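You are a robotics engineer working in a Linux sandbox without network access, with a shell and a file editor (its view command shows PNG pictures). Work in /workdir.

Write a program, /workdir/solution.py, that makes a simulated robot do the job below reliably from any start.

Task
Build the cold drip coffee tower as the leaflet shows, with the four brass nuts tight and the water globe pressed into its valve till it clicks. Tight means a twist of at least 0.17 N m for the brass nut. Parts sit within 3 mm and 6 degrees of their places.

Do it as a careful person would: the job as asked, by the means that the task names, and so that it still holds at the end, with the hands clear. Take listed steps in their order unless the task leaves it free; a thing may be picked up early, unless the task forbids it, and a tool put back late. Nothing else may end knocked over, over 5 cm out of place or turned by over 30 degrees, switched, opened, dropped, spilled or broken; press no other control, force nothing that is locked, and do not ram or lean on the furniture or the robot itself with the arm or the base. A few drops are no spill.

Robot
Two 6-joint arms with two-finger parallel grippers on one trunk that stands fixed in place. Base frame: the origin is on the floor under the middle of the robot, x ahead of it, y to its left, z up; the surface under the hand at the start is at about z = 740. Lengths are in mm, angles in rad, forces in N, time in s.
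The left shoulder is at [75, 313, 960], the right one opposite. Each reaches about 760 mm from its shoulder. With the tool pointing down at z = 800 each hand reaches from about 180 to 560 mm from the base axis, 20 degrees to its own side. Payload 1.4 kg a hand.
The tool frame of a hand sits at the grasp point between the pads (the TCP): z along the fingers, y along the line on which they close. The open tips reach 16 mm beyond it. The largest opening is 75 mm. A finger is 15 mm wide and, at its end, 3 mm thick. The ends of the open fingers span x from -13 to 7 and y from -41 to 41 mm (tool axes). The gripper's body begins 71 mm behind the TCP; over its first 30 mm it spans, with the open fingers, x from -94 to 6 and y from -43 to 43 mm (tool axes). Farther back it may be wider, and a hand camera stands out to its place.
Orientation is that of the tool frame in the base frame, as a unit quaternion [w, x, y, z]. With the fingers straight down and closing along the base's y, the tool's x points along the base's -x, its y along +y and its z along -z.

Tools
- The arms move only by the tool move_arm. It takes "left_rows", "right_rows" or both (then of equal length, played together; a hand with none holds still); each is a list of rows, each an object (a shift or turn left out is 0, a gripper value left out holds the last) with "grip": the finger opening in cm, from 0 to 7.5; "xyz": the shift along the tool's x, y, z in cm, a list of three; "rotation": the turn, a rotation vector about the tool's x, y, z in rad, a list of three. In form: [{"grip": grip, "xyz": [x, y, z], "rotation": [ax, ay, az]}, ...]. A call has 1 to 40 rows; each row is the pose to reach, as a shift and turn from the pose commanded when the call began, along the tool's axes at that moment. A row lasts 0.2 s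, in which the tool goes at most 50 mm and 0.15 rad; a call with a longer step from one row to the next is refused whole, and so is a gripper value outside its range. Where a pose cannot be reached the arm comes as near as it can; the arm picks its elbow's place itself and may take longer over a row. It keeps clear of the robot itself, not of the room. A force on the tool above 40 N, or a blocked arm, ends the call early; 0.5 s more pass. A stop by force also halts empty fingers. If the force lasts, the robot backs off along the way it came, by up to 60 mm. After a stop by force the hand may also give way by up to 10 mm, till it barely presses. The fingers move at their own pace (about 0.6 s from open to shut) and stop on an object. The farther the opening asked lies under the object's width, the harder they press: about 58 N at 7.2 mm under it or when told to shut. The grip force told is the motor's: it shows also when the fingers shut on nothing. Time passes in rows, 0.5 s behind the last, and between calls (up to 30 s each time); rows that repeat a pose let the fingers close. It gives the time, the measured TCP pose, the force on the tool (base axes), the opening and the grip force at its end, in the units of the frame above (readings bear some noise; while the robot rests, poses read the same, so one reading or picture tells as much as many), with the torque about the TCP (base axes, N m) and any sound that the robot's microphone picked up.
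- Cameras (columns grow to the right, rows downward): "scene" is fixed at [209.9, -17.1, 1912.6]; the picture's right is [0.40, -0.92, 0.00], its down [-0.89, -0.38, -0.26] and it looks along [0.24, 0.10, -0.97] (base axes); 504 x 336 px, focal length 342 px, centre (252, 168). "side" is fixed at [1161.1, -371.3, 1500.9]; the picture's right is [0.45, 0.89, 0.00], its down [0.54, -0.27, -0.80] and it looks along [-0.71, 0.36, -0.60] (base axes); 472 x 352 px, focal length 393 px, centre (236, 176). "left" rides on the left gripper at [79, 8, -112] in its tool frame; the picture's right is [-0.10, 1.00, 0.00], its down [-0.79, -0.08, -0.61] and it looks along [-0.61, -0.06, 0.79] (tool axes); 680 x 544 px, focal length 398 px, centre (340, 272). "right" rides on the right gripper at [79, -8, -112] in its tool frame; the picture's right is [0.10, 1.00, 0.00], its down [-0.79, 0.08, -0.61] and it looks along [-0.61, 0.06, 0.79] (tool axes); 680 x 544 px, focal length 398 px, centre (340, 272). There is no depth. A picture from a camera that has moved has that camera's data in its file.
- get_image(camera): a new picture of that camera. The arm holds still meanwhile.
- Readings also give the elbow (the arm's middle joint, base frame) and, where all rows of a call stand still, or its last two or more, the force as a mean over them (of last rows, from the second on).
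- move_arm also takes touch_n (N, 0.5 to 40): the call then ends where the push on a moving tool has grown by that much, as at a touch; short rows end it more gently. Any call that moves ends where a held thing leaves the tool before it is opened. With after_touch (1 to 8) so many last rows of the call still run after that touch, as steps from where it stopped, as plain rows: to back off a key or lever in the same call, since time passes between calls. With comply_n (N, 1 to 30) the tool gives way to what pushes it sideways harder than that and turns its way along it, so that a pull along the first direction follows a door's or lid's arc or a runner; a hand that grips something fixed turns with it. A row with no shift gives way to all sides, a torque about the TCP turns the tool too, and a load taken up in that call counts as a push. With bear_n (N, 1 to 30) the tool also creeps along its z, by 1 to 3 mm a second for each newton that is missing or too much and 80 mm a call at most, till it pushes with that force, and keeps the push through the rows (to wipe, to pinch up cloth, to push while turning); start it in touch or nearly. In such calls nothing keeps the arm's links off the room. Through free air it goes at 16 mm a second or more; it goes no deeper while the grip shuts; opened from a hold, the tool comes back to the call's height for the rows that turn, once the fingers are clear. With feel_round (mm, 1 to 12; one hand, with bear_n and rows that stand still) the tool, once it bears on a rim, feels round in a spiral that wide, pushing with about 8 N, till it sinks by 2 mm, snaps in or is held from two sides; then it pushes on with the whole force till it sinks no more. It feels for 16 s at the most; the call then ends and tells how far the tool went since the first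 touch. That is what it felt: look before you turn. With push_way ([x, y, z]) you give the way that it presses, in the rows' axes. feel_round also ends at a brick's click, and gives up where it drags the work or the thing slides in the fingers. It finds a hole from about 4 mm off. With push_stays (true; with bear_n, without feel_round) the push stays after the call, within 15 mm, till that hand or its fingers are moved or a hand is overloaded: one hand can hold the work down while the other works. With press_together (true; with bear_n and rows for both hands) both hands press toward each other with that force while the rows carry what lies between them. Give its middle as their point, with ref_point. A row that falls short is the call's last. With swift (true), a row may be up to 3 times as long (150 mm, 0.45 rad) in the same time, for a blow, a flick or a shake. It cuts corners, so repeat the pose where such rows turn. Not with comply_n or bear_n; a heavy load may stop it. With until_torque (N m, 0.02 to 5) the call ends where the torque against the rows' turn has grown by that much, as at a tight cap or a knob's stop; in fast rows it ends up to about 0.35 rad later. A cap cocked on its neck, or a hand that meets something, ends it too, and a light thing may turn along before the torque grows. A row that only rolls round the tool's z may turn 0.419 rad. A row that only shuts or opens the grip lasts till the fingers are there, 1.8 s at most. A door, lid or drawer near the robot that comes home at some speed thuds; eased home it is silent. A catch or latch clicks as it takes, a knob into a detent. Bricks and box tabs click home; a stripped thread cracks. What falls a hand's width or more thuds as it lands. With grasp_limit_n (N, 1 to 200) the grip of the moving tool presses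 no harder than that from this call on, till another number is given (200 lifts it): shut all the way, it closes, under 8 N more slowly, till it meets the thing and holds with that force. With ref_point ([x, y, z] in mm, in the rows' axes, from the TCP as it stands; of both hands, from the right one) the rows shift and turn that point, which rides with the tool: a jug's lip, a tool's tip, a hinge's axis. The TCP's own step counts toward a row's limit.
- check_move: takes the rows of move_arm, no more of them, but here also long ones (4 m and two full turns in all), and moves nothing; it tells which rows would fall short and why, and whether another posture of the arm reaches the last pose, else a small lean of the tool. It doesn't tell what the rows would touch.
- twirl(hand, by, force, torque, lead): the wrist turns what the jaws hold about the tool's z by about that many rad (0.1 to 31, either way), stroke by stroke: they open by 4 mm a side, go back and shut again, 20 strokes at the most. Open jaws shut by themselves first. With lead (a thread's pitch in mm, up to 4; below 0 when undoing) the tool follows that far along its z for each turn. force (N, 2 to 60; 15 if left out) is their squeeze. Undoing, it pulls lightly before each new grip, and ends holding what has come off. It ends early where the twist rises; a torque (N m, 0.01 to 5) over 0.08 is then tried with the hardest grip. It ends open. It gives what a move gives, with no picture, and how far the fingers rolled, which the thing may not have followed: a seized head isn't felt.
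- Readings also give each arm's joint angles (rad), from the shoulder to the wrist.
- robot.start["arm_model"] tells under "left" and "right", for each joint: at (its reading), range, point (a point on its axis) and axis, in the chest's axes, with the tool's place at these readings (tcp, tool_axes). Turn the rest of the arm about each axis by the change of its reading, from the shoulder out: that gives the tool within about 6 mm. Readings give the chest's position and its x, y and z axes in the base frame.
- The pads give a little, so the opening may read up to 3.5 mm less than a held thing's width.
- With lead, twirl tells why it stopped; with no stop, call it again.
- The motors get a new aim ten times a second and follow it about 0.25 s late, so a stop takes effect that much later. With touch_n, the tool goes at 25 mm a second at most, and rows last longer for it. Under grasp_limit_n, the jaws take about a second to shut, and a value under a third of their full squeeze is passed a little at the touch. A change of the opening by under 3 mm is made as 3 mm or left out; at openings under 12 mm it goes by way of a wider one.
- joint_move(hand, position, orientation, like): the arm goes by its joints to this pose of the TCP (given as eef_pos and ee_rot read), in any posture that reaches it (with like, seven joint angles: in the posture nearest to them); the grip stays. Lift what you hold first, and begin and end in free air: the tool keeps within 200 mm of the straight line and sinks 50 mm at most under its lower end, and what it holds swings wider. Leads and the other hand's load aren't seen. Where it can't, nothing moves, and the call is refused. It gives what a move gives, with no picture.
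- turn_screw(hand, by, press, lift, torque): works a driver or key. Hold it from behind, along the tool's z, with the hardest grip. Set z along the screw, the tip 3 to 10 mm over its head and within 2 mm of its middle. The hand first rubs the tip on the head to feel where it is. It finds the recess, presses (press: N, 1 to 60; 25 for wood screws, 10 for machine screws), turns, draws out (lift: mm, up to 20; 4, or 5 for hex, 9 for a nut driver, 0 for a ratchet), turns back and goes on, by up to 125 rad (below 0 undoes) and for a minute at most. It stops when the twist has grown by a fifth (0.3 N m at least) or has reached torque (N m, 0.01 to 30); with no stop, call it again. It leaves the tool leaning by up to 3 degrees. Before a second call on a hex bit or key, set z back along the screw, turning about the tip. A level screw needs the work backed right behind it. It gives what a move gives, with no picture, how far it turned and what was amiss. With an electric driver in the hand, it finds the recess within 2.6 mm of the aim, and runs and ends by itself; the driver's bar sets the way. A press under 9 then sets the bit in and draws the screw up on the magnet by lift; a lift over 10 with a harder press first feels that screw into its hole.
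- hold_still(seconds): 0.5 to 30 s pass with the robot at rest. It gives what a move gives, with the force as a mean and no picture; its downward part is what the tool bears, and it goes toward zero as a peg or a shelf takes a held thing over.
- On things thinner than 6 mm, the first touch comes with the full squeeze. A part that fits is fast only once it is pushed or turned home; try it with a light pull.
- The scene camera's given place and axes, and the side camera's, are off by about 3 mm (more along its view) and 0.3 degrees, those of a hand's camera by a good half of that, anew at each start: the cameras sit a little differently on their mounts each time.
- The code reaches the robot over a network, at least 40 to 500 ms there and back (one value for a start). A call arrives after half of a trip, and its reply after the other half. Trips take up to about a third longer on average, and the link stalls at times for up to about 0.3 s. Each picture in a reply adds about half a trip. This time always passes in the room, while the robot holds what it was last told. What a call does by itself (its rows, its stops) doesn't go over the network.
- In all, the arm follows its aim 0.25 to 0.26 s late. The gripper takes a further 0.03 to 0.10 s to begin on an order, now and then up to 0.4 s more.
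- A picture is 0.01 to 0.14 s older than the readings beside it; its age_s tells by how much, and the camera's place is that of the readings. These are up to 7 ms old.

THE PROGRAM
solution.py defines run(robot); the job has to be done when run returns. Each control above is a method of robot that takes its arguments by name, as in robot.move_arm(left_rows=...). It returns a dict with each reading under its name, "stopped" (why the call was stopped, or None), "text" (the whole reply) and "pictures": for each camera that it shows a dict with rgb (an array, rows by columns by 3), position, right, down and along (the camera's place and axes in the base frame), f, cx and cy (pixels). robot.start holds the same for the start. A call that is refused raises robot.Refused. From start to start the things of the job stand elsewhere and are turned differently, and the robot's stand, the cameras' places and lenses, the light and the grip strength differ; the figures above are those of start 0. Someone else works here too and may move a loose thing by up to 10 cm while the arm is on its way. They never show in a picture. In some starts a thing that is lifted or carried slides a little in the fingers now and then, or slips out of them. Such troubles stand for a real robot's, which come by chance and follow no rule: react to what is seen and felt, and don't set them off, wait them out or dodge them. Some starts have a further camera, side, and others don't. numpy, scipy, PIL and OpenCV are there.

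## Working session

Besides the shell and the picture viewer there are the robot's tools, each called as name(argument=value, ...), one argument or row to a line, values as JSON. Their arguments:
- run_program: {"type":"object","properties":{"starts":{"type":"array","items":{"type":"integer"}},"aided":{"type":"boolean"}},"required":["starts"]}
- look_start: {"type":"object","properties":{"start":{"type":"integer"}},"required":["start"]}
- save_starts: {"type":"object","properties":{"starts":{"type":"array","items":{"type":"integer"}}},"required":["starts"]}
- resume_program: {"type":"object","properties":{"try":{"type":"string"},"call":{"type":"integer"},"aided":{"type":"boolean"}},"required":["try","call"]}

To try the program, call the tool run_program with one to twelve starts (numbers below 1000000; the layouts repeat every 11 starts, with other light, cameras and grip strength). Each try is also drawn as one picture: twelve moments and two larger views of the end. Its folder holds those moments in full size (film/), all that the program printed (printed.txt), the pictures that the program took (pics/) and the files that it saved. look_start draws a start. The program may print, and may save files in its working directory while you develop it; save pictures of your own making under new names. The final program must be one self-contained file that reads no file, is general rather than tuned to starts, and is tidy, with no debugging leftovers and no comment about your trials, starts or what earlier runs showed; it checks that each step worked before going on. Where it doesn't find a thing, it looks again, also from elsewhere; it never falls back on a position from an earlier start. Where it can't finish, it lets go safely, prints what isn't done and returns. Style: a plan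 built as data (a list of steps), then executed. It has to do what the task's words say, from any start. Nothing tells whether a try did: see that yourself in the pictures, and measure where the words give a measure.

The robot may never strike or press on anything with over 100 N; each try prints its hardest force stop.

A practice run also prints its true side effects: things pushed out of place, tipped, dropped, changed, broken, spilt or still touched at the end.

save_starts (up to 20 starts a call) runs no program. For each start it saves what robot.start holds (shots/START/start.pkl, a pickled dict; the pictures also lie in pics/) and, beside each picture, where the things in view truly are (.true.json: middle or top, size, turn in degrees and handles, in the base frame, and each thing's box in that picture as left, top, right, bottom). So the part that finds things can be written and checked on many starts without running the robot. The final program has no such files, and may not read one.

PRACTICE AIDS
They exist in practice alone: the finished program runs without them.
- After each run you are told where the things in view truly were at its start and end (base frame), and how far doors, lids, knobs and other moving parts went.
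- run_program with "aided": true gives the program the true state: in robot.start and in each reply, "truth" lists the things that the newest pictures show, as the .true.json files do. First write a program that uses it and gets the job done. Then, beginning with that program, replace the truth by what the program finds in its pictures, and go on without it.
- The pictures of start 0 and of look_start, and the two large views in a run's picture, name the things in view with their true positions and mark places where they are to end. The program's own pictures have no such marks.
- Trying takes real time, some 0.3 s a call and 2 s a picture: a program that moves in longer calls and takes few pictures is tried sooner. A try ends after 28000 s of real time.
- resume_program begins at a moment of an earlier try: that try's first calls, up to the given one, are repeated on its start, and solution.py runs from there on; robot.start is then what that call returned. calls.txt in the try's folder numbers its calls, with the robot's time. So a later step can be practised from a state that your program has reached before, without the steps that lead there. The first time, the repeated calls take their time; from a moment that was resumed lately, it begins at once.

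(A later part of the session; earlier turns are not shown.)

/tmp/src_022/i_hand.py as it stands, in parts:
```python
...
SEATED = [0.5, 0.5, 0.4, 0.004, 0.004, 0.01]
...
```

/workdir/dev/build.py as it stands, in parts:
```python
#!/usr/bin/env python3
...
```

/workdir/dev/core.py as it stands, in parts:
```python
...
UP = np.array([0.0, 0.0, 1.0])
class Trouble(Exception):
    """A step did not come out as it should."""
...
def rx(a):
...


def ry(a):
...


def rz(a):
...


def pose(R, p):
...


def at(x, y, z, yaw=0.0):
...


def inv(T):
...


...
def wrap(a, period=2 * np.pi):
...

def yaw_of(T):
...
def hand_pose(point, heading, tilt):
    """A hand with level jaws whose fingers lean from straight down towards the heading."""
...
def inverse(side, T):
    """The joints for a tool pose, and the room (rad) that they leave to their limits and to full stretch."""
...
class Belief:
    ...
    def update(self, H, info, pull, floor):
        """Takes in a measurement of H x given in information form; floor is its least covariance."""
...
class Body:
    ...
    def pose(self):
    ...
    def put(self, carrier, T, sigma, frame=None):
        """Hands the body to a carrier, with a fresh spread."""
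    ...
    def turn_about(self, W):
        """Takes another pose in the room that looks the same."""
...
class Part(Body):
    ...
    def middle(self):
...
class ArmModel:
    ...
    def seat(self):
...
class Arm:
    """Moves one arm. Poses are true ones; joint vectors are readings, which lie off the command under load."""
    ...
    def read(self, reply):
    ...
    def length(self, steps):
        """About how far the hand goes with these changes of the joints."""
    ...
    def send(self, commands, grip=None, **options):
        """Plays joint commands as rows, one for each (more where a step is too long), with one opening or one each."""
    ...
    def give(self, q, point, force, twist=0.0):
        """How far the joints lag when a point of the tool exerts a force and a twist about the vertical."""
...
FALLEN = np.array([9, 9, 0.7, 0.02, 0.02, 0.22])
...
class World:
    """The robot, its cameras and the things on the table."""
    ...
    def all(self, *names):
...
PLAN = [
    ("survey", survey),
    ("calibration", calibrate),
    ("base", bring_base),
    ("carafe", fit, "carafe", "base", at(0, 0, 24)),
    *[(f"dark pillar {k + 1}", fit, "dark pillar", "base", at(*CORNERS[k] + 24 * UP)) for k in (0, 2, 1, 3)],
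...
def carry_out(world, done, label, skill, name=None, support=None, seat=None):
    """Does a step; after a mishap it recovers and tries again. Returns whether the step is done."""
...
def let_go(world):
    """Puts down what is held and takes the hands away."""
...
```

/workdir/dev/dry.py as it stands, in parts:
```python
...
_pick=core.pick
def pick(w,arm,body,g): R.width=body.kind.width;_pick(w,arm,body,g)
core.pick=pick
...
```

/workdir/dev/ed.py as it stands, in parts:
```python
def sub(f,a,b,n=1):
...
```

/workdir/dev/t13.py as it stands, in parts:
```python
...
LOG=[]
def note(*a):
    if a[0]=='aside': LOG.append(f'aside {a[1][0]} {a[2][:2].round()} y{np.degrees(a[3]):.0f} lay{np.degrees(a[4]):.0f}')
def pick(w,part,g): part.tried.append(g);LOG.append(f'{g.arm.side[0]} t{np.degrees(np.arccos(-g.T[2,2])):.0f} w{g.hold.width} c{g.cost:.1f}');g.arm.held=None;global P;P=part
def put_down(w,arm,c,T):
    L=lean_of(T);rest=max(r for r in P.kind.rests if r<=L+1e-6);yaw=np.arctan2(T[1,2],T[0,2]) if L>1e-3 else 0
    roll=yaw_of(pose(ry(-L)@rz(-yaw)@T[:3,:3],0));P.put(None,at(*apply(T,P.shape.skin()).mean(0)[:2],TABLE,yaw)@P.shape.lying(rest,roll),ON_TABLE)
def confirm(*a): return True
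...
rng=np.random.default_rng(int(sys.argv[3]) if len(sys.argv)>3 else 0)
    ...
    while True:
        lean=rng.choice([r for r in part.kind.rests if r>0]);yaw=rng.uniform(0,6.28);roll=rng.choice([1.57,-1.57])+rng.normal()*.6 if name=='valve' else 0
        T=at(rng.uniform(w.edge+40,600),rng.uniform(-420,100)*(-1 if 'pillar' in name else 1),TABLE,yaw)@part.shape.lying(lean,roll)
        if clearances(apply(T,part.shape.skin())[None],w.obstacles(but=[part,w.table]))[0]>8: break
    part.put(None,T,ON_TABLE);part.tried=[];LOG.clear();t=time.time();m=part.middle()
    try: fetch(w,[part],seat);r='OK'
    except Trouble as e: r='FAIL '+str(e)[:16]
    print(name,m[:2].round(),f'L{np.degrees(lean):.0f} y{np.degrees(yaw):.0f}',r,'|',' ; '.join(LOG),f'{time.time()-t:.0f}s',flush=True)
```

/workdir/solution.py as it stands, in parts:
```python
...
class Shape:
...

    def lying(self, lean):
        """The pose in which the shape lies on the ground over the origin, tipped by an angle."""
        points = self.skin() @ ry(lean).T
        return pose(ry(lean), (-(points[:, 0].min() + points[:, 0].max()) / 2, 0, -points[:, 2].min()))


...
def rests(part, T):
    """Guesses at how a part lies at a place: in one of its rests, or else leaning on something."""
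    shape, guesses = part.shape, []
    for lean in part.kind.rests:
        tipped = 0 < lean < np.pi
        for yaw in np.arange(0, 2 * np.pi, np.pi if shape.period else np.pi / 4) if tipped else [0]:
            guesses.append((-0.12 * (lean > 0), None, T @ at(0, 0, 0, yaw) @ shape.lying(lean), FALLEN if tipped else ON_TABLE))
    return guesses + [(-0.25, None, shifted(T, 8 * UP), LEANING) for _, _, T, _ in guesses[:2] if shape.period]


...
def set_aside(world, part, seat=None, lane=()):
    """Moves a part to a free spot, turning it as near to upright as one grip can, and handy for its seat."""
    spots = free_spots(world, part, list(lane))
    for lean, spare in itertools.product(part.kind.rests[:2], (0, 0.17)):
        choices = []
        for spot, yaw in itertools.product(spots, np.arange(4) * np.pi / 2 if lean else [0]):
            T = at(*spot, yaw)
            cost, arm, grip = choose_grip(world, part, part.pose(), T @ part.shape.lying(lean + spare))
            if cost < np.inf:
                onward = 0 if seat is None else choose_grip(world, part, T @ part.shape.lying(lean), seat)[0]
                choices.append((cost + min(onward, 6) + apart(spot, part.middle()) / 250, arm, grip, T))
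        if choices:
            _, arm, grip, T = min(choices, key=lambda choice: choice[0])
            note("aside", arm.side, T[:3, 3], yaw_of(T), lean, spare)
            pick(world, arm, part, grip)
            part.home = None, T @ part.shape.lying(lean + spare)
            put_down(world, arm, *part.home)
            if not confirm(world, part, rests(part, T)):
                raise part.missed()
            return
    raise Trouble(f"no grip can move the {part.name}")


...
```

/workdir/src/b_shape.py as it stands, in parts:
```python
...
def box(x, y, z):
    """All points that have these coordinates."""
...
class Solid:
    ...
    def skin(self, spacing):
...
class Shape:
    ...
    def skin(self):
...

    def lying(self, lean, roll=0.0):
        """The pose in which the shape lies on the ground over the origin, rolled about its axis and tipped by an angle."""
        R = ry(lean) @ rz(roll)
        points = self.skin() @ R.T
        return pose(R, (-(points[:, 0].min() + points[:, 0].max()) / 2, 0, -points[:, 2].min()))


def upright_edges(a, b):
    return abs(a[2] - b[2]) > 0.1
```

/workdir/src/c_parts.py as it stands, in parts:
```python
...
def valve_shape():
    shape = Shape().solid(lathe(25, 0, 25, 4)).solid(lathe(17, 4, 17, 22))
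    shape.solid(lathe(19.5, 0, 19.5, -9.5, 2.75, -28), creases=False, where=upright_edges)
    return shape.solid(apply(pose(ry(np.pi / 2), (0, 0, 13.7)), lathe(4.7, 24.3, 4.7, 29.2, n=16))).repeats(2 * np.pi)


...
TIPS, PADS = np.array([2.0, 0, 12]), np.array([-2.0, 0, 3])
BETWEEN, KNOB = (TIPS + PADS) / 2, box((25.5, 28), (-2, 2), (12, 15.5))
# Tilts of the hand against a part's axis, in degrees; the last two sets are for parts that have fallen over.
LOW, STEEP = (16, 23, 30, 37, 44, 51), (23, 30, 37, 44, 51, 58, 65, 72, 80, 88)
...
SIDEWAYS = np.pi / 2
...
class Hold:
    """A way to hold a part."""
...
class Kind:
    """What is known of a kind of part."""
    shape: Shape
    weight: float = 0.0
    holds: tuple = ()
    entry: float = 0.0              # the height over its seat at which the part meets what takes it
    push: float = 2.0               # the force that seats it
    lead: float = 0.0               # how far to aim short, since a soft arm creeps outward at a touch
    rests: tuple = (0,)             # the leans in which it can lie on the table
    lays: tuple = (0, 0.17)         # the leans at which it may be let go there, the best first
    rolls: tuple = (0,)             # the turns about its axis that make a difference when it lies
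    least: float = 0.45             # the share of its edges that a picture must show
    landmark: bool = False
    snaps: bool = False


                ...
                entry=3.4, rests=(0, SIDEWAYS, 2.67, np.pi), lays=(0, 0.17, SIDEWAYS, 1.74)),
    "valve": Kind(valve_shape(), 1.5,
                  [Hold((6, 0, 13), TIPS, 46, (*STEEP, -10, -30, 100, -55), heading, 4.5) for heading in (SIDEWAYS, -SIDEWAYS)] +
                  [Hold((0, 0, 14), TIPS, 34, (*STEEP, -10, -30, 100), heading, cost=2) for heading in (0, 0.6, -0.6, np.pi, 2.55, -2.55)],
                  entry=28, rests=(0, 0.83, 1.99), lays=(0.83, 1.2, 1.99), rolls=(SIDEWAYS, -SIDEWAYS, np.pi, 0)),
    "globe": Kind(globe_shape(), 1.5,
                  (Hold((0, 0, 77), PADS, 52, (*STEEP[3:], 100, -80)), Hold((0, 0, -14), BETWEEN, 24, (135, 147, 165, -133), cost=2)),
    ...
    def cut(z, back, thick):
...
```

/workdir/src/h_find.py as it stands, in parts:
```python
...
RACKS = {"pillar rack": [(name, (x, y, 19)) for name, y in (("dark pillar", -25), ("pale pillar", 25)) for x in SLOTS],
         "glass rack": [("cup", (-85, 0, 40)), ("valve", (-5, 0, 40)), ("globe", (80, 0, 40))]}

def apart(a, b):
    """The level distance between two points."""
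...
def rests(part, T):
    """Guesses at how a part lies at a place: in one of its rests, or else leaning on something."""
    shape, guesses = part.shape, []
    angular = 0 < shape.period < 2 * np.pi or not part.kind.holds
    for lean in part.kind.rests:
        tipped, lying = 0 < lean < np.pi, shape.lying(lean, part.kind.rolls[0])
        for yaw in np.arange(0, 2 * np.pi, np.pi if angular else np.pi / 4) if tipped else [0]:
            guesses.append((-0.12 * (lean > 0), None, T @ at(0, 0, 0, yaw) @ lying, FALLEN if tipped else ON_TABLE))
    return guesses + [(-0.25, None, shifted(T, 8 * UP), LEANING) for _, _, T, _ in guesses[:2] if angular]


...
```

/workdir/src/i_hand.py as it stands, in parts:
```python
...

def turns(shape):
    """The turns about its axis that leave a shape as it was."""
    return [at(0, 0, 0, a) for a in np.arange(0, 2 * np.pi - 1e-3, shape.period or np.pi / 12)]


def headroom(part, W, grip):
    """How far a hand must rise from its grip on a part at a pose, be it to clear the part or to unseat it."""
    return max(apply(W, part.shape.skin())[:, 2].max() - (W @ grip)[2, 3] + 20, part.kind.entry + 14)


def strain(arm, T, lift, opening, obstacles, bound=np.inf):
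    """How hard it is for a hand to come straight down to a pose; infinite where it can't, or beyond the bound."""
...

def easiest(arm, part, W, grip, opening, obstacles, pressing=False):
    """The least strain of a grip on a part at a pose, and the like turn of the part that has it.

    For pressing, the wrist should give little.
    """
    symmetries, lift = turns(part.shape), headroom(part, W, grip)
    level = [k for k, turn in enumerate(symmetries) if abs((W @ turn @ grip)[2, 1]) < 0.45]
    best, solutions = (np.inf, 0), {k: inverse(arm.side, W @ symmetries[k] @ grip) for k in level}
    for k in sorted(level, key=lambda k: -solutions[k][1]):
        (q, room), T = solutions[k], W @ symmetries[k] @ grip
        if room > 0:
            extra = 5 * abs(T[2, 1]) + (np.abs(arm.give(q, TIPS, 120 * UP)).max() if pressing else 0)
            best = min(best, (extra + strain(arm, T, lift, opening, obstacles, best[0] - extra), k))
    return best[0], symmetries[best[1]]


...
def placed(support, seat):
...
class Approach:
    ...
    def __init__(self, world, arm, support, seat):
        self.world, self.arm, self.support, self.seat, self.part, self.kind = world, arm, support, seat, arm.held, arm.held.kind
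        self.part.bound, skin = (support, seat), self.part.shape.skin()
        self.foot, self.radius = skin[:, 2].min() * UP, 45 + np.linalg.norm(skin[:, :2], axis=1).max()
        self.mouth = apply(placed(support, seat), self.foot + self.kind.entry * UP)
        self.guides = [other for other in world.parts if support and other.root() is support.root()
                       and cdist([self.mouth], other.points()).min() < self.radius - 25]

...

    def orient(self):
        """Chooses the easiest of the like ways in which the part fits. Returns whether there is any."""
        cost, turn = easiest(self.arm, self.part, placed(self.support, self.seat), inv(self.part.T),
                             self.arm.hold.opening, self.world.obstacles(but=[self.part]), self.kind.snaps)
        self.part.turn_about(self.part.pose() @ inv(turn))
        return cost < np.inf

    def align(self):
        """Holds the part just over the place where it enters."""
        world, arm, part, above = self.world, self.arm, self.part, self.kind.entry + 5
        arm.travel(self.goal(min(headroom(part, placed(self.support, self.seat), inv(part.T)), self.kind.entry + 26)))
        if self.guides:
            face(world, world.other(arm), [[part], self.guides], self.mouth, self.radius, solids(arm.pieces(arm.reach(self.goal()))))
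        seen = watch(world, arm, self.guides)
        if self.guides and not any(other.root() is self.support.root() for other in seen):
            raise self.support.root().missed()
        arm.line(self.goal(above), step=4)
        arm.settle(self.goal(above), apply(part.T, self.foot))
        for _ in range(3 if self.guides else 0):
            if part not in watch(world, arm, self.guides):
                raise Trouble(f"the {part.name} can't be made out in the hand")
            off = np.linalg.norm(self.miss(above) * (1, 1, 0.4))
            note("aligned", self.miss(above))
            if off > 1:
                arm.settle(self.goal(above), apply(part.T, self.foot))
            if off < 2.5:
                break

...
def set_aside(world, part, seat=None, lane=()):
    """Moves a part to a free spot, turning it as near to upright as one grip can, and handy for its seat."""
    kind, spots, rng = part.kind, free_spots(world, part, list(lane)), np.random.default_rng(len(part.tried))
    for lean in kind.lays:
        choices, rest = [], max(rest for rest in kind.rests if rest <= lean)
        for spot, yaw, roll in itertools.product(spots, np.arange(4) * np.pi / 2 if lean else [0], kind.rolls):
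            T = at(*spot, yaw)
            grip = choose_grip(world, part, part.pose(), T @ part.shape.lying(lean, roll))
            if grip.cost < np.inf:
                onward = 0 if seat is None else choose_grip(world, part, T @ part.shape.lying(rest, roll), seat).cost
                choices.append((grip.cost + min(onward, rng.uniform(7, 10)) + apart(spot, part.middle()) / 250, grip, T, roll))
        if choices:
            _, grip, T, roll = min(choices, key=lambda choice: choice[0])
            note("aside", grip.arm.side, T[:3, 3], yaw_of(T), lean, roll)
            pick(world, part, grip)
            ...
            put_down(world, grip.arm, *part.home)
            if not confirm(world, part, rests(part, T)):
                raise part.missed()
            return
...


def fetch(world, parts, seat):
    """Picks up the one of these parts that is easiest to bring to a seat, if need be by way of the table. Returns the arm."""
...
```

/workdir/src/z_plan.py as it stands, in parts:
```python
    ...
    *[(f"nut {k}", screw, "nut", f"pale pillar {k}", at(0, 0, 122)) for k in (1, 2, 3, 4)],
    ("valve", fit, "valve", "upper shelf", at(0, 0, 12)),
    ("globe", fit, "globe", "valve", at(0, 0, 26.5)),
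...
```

```bash
cd /workdir/dev; export OMP_NUM_THREADS=1 OPENBLAS_NUM_THREADS=1; pkill -f t13.py; python3 - <<'EOF'
exec(open('/workdir/dev/ed.py').read())
cut('b_shape.py','    def lying(','\n\ndef upright_edges','''    def lying(self, lean):
        """The pose in which the shape lies on the ground over the origin, tipped by an angle."""
        points = self.skin() @ ry(lean).T
        return pose(ry(lean), (-(points[:, 0].min() + points[:, 0].max()) / 2, 0, -points[:, 2].min()))
''')
sub('c_parts.py','pose(ry(np.pi / 2), (0, 0, 13.7))','pose(rx(np.pi / 2), (0, 0, 13.7))')
sub('c_parts.py','box((25.5, 28), (-2, 2), (12, 15.5))','box((-2, 2), (-25.5, -28), (12, 15.5))')
sub('c_parts.py','''    rolls: tuple = (0,)             # the turns about its axis that make a difference when it lies
''','')
cut('c_parts.py','    "valve": Kind(','    "globe": Kind(','''    "valve": Kind(valve_shape(), 1.5,
                  [Hold((0, -6, 13), TIPS, 46, (*STEEP, -10, -30, 100, -55), heading, 4.5) for heading in (0, np.pi)] +
                  [Hold((0, 0, 14), TIPS, 34, (*STEEP, -10, -30, 100), s * a, cost=2) for s in (1, -1) for a in (1, SIDEWAYS, 2.15)],
                  entry=28, rests=(0, 0.83, 1.99), lays=(0.83, 1.2)),
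''')
sub('h_find.py','("valve", (-5, 0, 40))','("valve", (-5, 0, 40, np.pi / 2))')
sub('z_plan.py','"upper shelf", at(0, 0, 12))','"upper shelf", at(0, 0, 12, np.pi / 2))')
sub('h_find.py','''        tipped, lying = 0 < lean < np.pi, shape.lying(lean, part.kind.rolls[0])
''','''        tipped = 0 < lean < np.pi
''')
sub('h_find.py','@ at(0, 0, 0, yaw) @ lying, FALLEN','@ at(0, 0, 0, yaw) @ shape.lying(lean), FALLEN')
cut('i_hand.py','def turns(','def headroom(','')
cut('i_hand.py','def easiest(','def pick(','''def easiest(arm, part, W, grip, opening, obstacles, setting=False):
    """The least strain of a grip on a part at a pose, and the like turn of the part that has it.

    The valve may, at a cost, be set down with its knob in a wrong direction. For pressing, the wrist should give little.
    """
    period, lift = part.shape.period, headroom(part, W, grip)
    angles = np.arange(0, 2 * np.pi - 1e-3, np.pi / 12 if not period or setting and part.name == "valve" else period)
    tools = {angle: W @ at(0, 0, 0, angle) @ grip for angle in angles}
    best, solutions = (np.inf, 0), {angle: inverse(arm.side, T) for angle, T in tools.items() if abs(T[2, 1]) < 0.45}
    for angle in sorted(solutions, key=lambda angle: -solutions[angle][1]):
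        (q, room), T = solutions[angle], tools[angle]
        if room > 0:
            extra = 5 * abs(T[2, 1]) + (4 + 3 * abs(wrap(angle))) * (part.name == "valve" and angle > 0)
            extra += np.abs(arm.give(q, TIPS, 120 * UP)).max() if setting and part.kind.snaps else 0
            best = min(best, (extra + strain(arm, T, lift, opening, obstacles, best[0] - extra), angle))
    return best[0], at(0, 0, 0, best[1])


@dataclass
class Grip:
    """An arm's hold on a part, with the tool's pose in the part's frame and the turn with which the part is set down."""
    cost: float = np.inf
    arm: Arm = None
    hold: Hold = None
    T: np.ndarray = None
    turn: np.ndarray = None


def choose_grip(world, part, start, seat):
    """The grip that best suits a part both at its start and at its seat."""
    obstacles, best = world.obstacles(but=[part]), Grip()
    for hold, arm in itertools.product(part.kind.holds, world.arms.values()):
        for tilt in hold.tilts:
            T, turns = hand_pose(hold.point, hold.heading, np.radians(tilt)) @ at(*-hold.tip), []
            cost = hold.cost + 0.005 * abs(tilt) + 0.4 * sum(old.arm is arm and np.allclose(old.T[2], T[2]) for old in part.tried)
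            for W, setting in ((start, False), (seat, True)):
                more, turn = easiest(arm, part, W, T, hold.opening, obstacles, setting) if cost < best.cost else (np.inf, None)
                cost, turns = cost + more, turns + [turn]
            best = Grip(cost, arm, hold, turns[0] @ T, turns[1]) if cost < best.cost else best
    return best


''')
cut('i_hand.py','    def orient(','    def align(','''    def orient(self):
        """Chooses the easiest of the like ways in which the part fits. Returns whether there is any."""
        cost, turn = easiest(self.arm, self.part, placed(self.support, self.seat), inv(self.part.T),
                             self.arm.hold.opening, self.world.obstacles(but=[self.part]), True)
        if self.part.name == "valve":
            self.seat = self.seat @ turn
        else:
            self.part.turn_about(self.part.pose() @ inv(turn))
        self.part.bound = self.support, self.seat
        return cost < np.inf

''')
sub('i_hand.py','self.part.bound, skin = (support, seat), self.part.shape.skin()','skin = self.part.shape.skin()')
sub('i_hand.py','headroom(part, placed(self.support, self.seat), inv(part.T)), self.kind.entry + 26)','headroom(part, placed(self.support, self.seat), inv(part.T)), self.kind.entry + 26)')
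cut('i_hand.py','        for spot, yaw, roll in','            if not confirm(world, part, rests(part, T))','''        for spot, yaw in itertools.product(spots, np.arange(4) * np.pi / 2 if lean else [0]):
            T = at(*spot, yaw)
            grip = choose_grip(world, part, part.pose(), T @ part.shape.lying(lean))
            if grip.cost < np.inf:
                onward = 0 if seat is None else choose_grip(world, part, T @ part.shape.lying(rest) @ grip.turn, seat).cost
                onward = onward if onward < np.inf else rng.uniform(20, 23)
                choices.append((grip.cost + onward + apart(spot, part.middle()) / 250, grip, T))
        if choices:
            _, grip, T = min(choices, key=lambda choice: choice[0])
            note("aside", grip.arm.side, T[:3, 3], yaw_of(T), lean)
            pick(world, part, grip)
            part.home = None, T @ part.shape.lying(lean) @ grip.turn
            put_down(world, grip.arm, *part.home)
''')
EOF
cd ..; python3 dev/build.py; cd dev; python3 lint.py; python3 - <<'EOF'
s=open('t13.py').read()
s=s.replace("roll=yaw_of(pose(ry(-L)@rz(-yaw)@T[:3,:3],0));","roll=yaw_of(pose(ry(-L)@rz(-yaw)@T[:3,:3],0));").replace("P.shape.lying(rest,roll)","P.shape.lying(rest)@at(0,0,0,roll)").replace("part.shape.lying(lean,roll)","part.shape.lying(lean)@at(0,0,0,roll)").replace("rng.choice([1.57,-1.57])+","rng.choice([0,3.14])+")
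s=s.replace("try: fetch(w,[part],seat);r='OK'","""try:
        for _ in range(5):
            fetch(w,[part],seat);turn=yaw_of(part.tried[-1].turn);r='OK'
            if name!='valve' or turn==0: break
            LOG.append(f'turn {np.degrees(turn):.0f}');part.put(done[step[3]],step[4]@at(0,0,0,turn),SEATED);r='STUCK'""").replace("L{np.degrees(lean):.0f} y","L{np.degrees(lean):.0f} r{np.degrees(roll):.0f} y").replace("lean=rng.choice([r for r in part.kind.rests if r>0])","lean=rng.choice([r for r in part.kind.rests if r>0] if name!='valve' else [.83,.83,.83,0,1.99])").replace("rng.uniform(-420,100)","rng.uniform(-380,-60)")
open('t13.py','w').write(s)
EOF
(timeout 500 python3 t13.py valve 10 1 > /tmp/a.txt 2>&1 &) ; timeout 500 python3 t13.py dark_pillar,valve 7 2 > /tmp/b.txt 2>&1; sleep 5; cat /tmp/a.txt /tmp/b.txt | cut -c1-260
```

```text
undefined set()
unused set()
unused attr set()
2124 lines; long: 7 max 142
valve [ 414. -244.] L48 r-45 y342 OK | r t51 w34 c3.6 0s
valve [ 335. -140.] L48 r192 y147 OK | aside l [ 338. -140.] y180 lay48 ; l t10 w46 c14.9 ; l t37 w46 c9.7 ; turn 60 ; r t72 w46 c1.7 11s
valve [ 453. -337.] L48 r-17 y119 OK | r t44 w46 c2.3 0s
valve [ 535. -290.] L48 r-9 y73 OK | r t58 w46 c1.3 0s
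valve [ 476. -291.] L48 r115 y353 OK | r t65 w34 c11.3 ; turn 45 ; r t51 w46 c0.7 1s
valve [ 359. -180.] L0 r-4 y349 OK | r t44 w46 c0.8 0s
valve [ 473. -233.] L0 r203 y221 OK | r t44 w46 c0.8 0s
valve [ 381. -124.] L48 r191 y246 OK | aside r [ 378. -230.] y-90 lay48 ; r t10 w46 c15.2 ; r t58 w46 c11.9 ; turn 120 ; l t65 w46 c7.2 ; turn 30 ; r t51 w46 c0.8 8s
valve [ 524. -112.] L114 r189 y99 FAIL no grip can move |  1s
valve [548. -71.] L114 r8 y77 FAIL no grip can move |  1s
dark pillar [513. 108.] L90 r0 y318 OK | aside l [348. 510.] y0 lay90 ; l t125 w20 c2.0 ; l t72 w20 c1.9 2s
dark pillar [495. 115.] L90 r0 y321 OK | aside l [538. 110.] y90 lay90 ; l t100 w20 c2.8 ; l t65 w20 c2.4 2s
dark pillar [330.  90.] L90 r0 y38 OK | aside r [ 340. -310.] y0 lay90 ; r t125 w20 c2.0 ; r t72 w20 c1.8 7s
dark pillar [444. 285.] L90 r0 y93 FAIL no grip can move |  15s
dark pillar [590.  64.] L90 r0 y356 OK | aside l [338. 520.] y0 lay90 ; l t125 w20 c2.4 ; l t72 w20 c1.9 1s
dark pillar [466. 145.] L90 r0 y151 OK | aside l [468. 530.] y-90 lay90 ; l t80 w20 c2.6 ; l t80 w20 c3.3 2s
dark pillar [572. 133.] L90 r0 y170 OK | aside l [538. 520.] y-90 lay90 ; l t55 w20 c2.3 ; l t65 w20 c2.9 2s
valve [ 389. -123.] L48 r187 y305 OK | r t37 w46 c13.8 ; turn 150 ; l t58 w46 c7.9 ; turn 45 ; r t58 w46 c0.9 2s
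valve [ 530. -345.] L48 r165 y320 OK | r t72 w46 c13.0 ; turn -105 ; l t72 w46 c2.2 1s
valve [ 342. -207.] L48 r188 y148 OK | aside r [ 338. -210.] y-90 lay48 ; r t30 w46 c14.9 ; l t80 w46 c9.3 ; turn 45 ; r t51 w46 c0.7 11s
valve [ 411. -263.] L0 r173 y47 OK | r t44 w34 c9.1 ; turn -15 ; r t58 w46 c0.5 2s
valve [ 563. -148.] L114 r215 y47 FAIL no grip can move |  1s
valve [ 536. -162.] L0 r34 y73 OK | r t58 w34 c9.2 ; turn 30 ; r t58 w46 c0.6 1s
valve [ 597. -145.] L48 r180 y186 OK | aside r [ 458. -240.] y-90 lay48 ; r t10 w46 c14.4 ; r t51 w46 c11.6 ; turn -120 ; l t72 w46 c2.6 6s
```

```bash
cd /workdir/dev; export OMP_NUM_THREADS=1 OPENBLAS_NUM_THREADS=1; sed -i 's/def pick(w,arm,body,g): R.width=body.kind.width;_pick(w,arm,body,g)/def pick(w,body,g): R.width=g.hold.width;_pick(w,body,g)/' dry.py; cat fake.py | head -40; cat > x12.py <<'EOF'
_ride = Arm.ride
DROP = {}
def ride(self, way, **options):
    part = self.held
    if way is None or not part or not DROP.get(part.name) or sum(self.length(b - a) for a, b in zip(way, way[1:])) < 80:
        return _ride(self, way, **options)
    DROP[part.name] -= 1
    lengths = np.cumsum([0] + [self.length(b - a) for a, b in zip(way, way[1:])]); s = RNG.uniform(0.15, 0.85) * lengths[-1]
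    k = int(np.searchsorted(lengths, s)); q = way[k - 1] + (way[k] - way[k - 1]) * (s - lengths[k - 1]) / (lengths[k] - lengths[k - 1])
    _ride(self, way[:k] + [q], **options)
    note('DROP', part.name, part.middle())
    self.send([self.command] * 2, grip=min(75, self.hold.width + 14))
    self.send([self.command] * 5, grip=0)
    raise Trouble('drop failed')
Arm.ride = ride
@guarded
def run(robot):
    global RNG
    world, done = World(robot), {}
    RNG = np.random.default_rng(int(abs(robot.start['left_eef_pos'][0] * 1000 + robot.start['right_eef_pos'][0] * 10)))
    DROP.update({name: 1 for name in ('filter', 'valve', 'lid')})
    DROP.update({name: int(RNG.random() < 0.6) for name in ('carafe', 'cup', 'globe')})
    DROP['pale pillar'] = int(RNG.random() < 0.3)
    for step in PLAN:
        if step[0].startswith('nut') or len(step) > 3 and step[3] not in done: continue
        globals()['ATTEMPTS'] = 5
        if not carry_out(world, done, *step):
            note('FAILED', step[0]); let_go(world)
            if step[0] not in ('carafe', 'cup', 'filter', 'lid'): break
            for part in world.all(step[2]): world.parts.remove(part)
    note('END', [s[0] for s in PLAN if s[0] not in done and not s[0].startswith('nut')])
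EOF
(timeout 500 python3 dry.py 4 > /tmp/a.txt 2>&1 &); timeout 500 python3 dry.py 0 > /tmp/b.txt 2>&1; sleep 3; cat /tmp/a.txt /tmp/b.txt | cut -c1-110 | grep -v -E 'pillar|nut|swing'
```

```text
"kinematic stand-in for the robot: no pictures but those of a recorded run; for testing planners"
from an import *
class Fake:
    class Refused(Exception): pass
    def __init__(s,start):
        s.start=pickle.load(open(f'/workdir/shots/{start}/start.pkl','rb'));s.st=start
        s.q={h:np.delete(s.start[h+'_joint angles'],2) for h in SIDE};s.w={h:75 for h in SIDE};s.t=0
    def reply(s):
        r=dict(stopped=None,text='',clock=s.t)
        for h in SIDE: r.update({h+'_joint angles':np.insert(s.q[h],2,0),h+'_eef_pos':forward(h,s.q[h])[:3,3],h+'_gripper_width':s.w[h],h+'_ft_force':np.zeros(3),h+'_torque':np.zeros(3),h+'_grip_force':0})
        return r
    def joint_move(s,hand,position,orientation,like):
        s.q[hand]=inverse(hand,pose(Rotation.from_quat(np.roll(orientation,-1)).as_matrix(),position))[0];return s.reply()
    def move_arm(s,**k):
        for h in SIDE:
            if h+'_rows' in k:
                r=k[h+'_rows'][-1];s.q[h]=inverse(h,forward(h,s.q[h])@exp(np.r_[np.array(r['xyz'])*10,r['rotation']]))[0];s.w[h]=r.get('grip',s.w[h]/10)*10;s.t+=.2*len(k[h+'_rows'])+.7
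        return s.reply()
    def get_image(s,camera):
        if camera=='scene': return dict(pictures={camera:pic(sorted(glob.glob(f'/workdir/runs/008_start{s.st}/pics/*_scene.png'))[1])})
        p=dict(s.start['pictures'][camera]);p['rgb']=p['rgb']*0;return dict(pictures={camera:p})
start 4
  [13s t38] aside left [340. 160. 740.] 0.0 0
  [19s t78] aside left [410. 170. 740.] 0.0 0
  [24s t118] aside right [ 340. -380.  740.] 0.0 0
  tow [-70. -45.] left 0.88 [522.  23.] -106 -> [419.   5.] -46 25s
  [25s t157] fit carafe right 0.3 23.0 [-2.466 -1.424 85.828] 46 0.0
  [40s t362] fit shelf left 0.39 37.0 [ 5.625 40.    17.787] 40 0.0
  [42s t396] fit cup right 0.36 37.0 [ 0.881 -3.287 33.192] 55 0.0
  [44s t442] fit filter right 0.49 37.0 [-4.36  -1.168 73.99 ] 14 0.0
  [52s t645] fit shelf left 0.44 37.0 [ -5.625 -40.     17.787] 40 0.0
  [68s t1249] fit valve right 0.91 65.0 [-10.03   -6.     19.884] 46 0.0
  [70s t1296] fit globe right 2.51 65.0 [-0.    -3.564 76.455] 52 0.0
   give [0.    0.164 0.133 0.342 0.277 0.   ]
  [71s t1330] fit lid right 0.84 52.0 [-8.225  0.    30.964] 16 0.0
start 0
  [12s t38] aside left [334. 130. 740.] 0.0 0
  [18s t79] aside left [ 344. -140.  740.] 0.0 0
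  [26s t131] aside left [484. 170. 740.] 0.0 0
  tow [-70. -45.] right 0.44 [504.  12.] -82 -> [420.   7.] -45 27s
  [28s t167] fit carafe right 0.3 23.0 [-2.751 -0.737 85.828] 46 0.0
  [42s t382] fit shelf left 0.4 37.0 [-5.625 40.    17.787] 40 0.0
  [44s t420] fit cup right 0.6 51.0 [-0.    -3.59  32.334] 55 0.0
  [45s t466] fit filter right 0.4 44.0 [-5.032 -1.348 73.395] 14 0.0
  [53s t668] fit shelf left 0.44 37.0 [ 5.625 40.    17.787] 40 0.0
  [72s t1262] fit valve right 0.89 65.0 [-10.03   -6.     19.884] 46 0.0
  [74s t1311] fit globe right 2.56 65.0 [-0.922 -3.443 76.455] 52 0.0
   give [0.    0.165 0.131 0.329 0.287 0.   ]
  [75s t1344] fit lid right 0.7 52.0 [-8.225  0.    30.964] 16 0.0
```

```bash
cd /workdir && ls && ls dev runs | head -100 && cat dev/x12.py && cat dev/common.py
```

```text
dev
pics
runs
shots
solution.py
src
start0
v
dev:
__pycache__
an.py
build.py
cal.py
calls.py
col.py
common.py
core.py
drops.py
dry.py
ed.py
err.pkl
err2.pkl
fake.py
final.py
g.sh
geo.py
grid.py
ins.py
kin.py
kin0.py
lag.py
lag2.py
ld.py
lint.py
m.py
mis.sh
moved.py
moved2.py
nuth.py
o.sh
r.sh
rec.py
replay.py
s.py
sc.py
shf.py
slid.py
slid2.py
sw.py
t.py
t10.py
t11.py
t12.py
t13.py
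t2.py
t3.py
t4.py
t5.py
t6.py
t7.py
t7b.py
t8.py
t9.py
tb.py
tint.py
tunes.py
v2.py
vis.py
x1.py
x10.py
x11.py
x12.py
x2.py
x3.py
x4.py
x5.py
x6.py
x7.py
x8.py
x9.py

runs:
002_start5
003_start0
004_start0
005_start0
006_start0
006_start3
006_start4
006_start6
007_start0
007_start6
007_start7
008_start0
008_start1
008_start10
008_start2
008_start3
008_start4
008_start5
008_start6
008_start7
008_start8
008_start9
009_start0
009_start4
010_start0
010_start4
_ride = Arm.ride
DROP = {}
def ride(self, way, **options):
    part = self.held
    if way is None or not part or not DROP.get(part.name) or sum(self.length(b - a) for a, b in zip(way, way[1:])) < 80:
        return _ride(self, way, **options)
    DROP[part.name] -= 1
    lengths = np.cumsum([0] + [self.length(b - a) for a, b in zip(way, way[1:])]); s = RNG.uniform(0.15, 0.85) * lengths[-1]
    k = int(np.searchsorted(lengths, s)); q = way[k - 1] + (way[k] - way[k - 1]) * (s - lengths[k - 1]) / (lengths[k] - lengths[k - 1])
    _ride(self, way[:k] + [q], **options)
    note('DROP', part.name, part.middle())
    self.send([self.command] * 2, grip=min(75, self.hold.width + 14))
    self.send([self.command] * 5, grip=0)
    raise Trouble('drop failed')
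Arm.ride = ride
@guarded
def run(robot):
    global RNG
    world, done = World(robot), {}
    RNG = np.random.default_rng(int(abs(robot.start['left_eef_pos'][0] * 1000 + robot.start['right_eef_pos'][0] * 10)))
    DROP.update({name: 1 for name in ('filter', 'valve', 'lid')})
    DROP.update({name: int(RNG.random() < 0.6) for name in ('carafe', 'cup', 'globe')})
    DROP['pale pillar'] = int(RNG.random() < 0.3)
    for step in PLAN:
        if step[0].startswith('nut') or len(step) > 3 and step[3] not in done: continue
        globals()['ATTEMPTS'] = 5
        if not carry_out(world, done, *step):
            note('FAILED', step[0]); let_go(world)
            if step[0] not in ('carafe', 'cup', 'filter', 'lid'): break
            for part in world.all(step[2]): world.parts.remove(part)
    note('END', [s[0] for s in PLAN if s[0] not in done and not s[0].startswith('nut')])
import sys, pickle, time, traceback
np.set_printoptions(precision=2, suppress=True, linewidth=200)
class Tap:
    "counts and logs the robot's calls"
    def __init__(s, robot):
        s.r, s.start, s.Refused, s.log, s.n, s.clock = robot, robot.start, robot.Refused, [], 0, 0
    def __getattr__(s, name):
        def f(**k):
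            s.n += 1
            r = getattr(s.r, name)(**k)
            s.clock = r.get('clock', s.clock)
            s.log.append((s.n, name, k, {a: b for a, b in r.items() if a != 'pictures'}))
            return r
        return f
    def save(s):
        pickle.dump(s.log, open('log.pkl', 'wb'))
def true_things(robot):
    tr = {}
    for t in robot.start['truth']:
        if all(np.linalg.norm(np.subtract(t['centre'], u['centre'])) > 5 for u in tr.get(t['name'], [])):
            tr.setdefault(t['name'], []).append(t)
    return tr
def aim(side, target, dist, heading, tilt, uv=(340, 130)):
    T = hand_pose((0, 0, 0), heading, tilt); C = T @ mount(side)
    d = unit(C[:3, :3] @ [(uv[0] - 340) / 398.5, (uv[1] - 272) / 398.5, 1])
    return shifted(T, np.array(target) - d * dist - C[:3, 3])
SHOTS, CORN = [], {}
def note(*a): print(f'[{TAP.n} t{TAP.clock:.0f}]', *[round(float(x), 2) if isinstance(x, (float, np.floating)) else x for x in a])
def report(view, camera, body, fit, screens):
    ok = fit is not None and fit.score >= body.kind.least and fit.surprise <= 40
    exp0 = inv(camera.pose()) @ body.pose()
    d = camera.pose()[:3, :3] @ (fit.X[:3, 3] - exp0[:3, 3]) if fit else None
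    print(f'      {camera.name} {body.name}', 'ok' if ok else 'NO', f'{fit.score:.2f} s{fit.surprise:.0f} n{len(fit.points)} d{d.round(1)}' if fit else '')
    X = fit.X if fit else exp0; e = view.visible(body.shape, X, screens)
    SHOTS.append(dict(n=TAP.n, cam=camera.name, name=body.name, ok=ok, X=X, exp=exp0, C=camera.pose(), score=fit.score if fit else 0, px=view.trace(e, X)[0].astype(np.float32), screens=[(CORN.setdefault(id(s), s.hull.points[s.hull.vertices].astype(np.float32)), T) for s, T in screens], cast=view.cast))
def guarded(f):
    def run(robot):
        global TAP
        out = sys.stdout; sys.stdout = open('out.txt', 'w', buffering=1); TAP = tap = Tap(robot); t = time.time()
        try: f(tap)
        except Exception as e: traceback.print_exc(file=sys.stdout); print(repr(e), file=out)
        tap.save(); pickle.dump(SHOTS, open('shots.pkl', 'wb')); print('calls', tap.n, 'clock', tap.clock, 'real', round(time.time() - t), file=out); sys.stdout = out
    return run
class Keep(pickle.Pickler):
    def persistent_id(s, o):
        if isinstance(o, type) and globals().get(o.__name__) is o and o.__module__ == Tap.__module__: return ('cls', o.__name__)
        if isinstance(o, Tap): return ('robot',)
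        if isinstance(o, View): return ('view', cv2.imencode('.png', o.rgb if o.rgb.shape[1] < 600 else o.rgb * 0)[1].tobytes(), o.f, *map(float, o.centre + .5), o.place.tolist(), float(o.cast))
        for n, k in KINDS.items():
            if o is k: return ('kind', n)
            if o is k.shape: return ('shape', n)
class Load(pickle.Unpickler):
    def persistent_load(s, p):
        if p[0] == 'view': return View(dict(zip(('right', 'down', 'along', 'position'), np.array(p[5])[:3].T), rgb=cv2.imdecode(np.frombuffer(p[1], np.uint8), 1), f=p[2], cx=p[3], cy=p[4]), type('E', (), dict(cast=p[6])))
        return {'cls': lambda: globals()[p[1]], 'robot': lambda: TAP, 'kind': lambda: KINDS[p[1]], 'shape': lambda: KINDS[p[1]].shape}[p[0]]()
def keep(label, *state):
    Keep(open(f'state_{TAP.n}_{label.replace(" ", "_")}.pkl', 'wb')).dump((TAP.n, state))
def load(path):
    TAP.n, state = Load(open(path, 'rb')).load(); return state
def mishap(world):
    traceback.print_exc(limit=-4, file=sys.stdout); keep('mishap', world, {})
    for c in world.cameras:
        r = TAP.get_image(camera=c)
    note('MISHAP')
```

```bash
cd /workdir && python3 dev/build.py dev/common.py dev/x12.py && wc -l solution.py && python3 -c "import ast;ast.parse(open('solution.py').read())" && cp -r src /tmp/src_028
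```

```text
2259 solution.py
```

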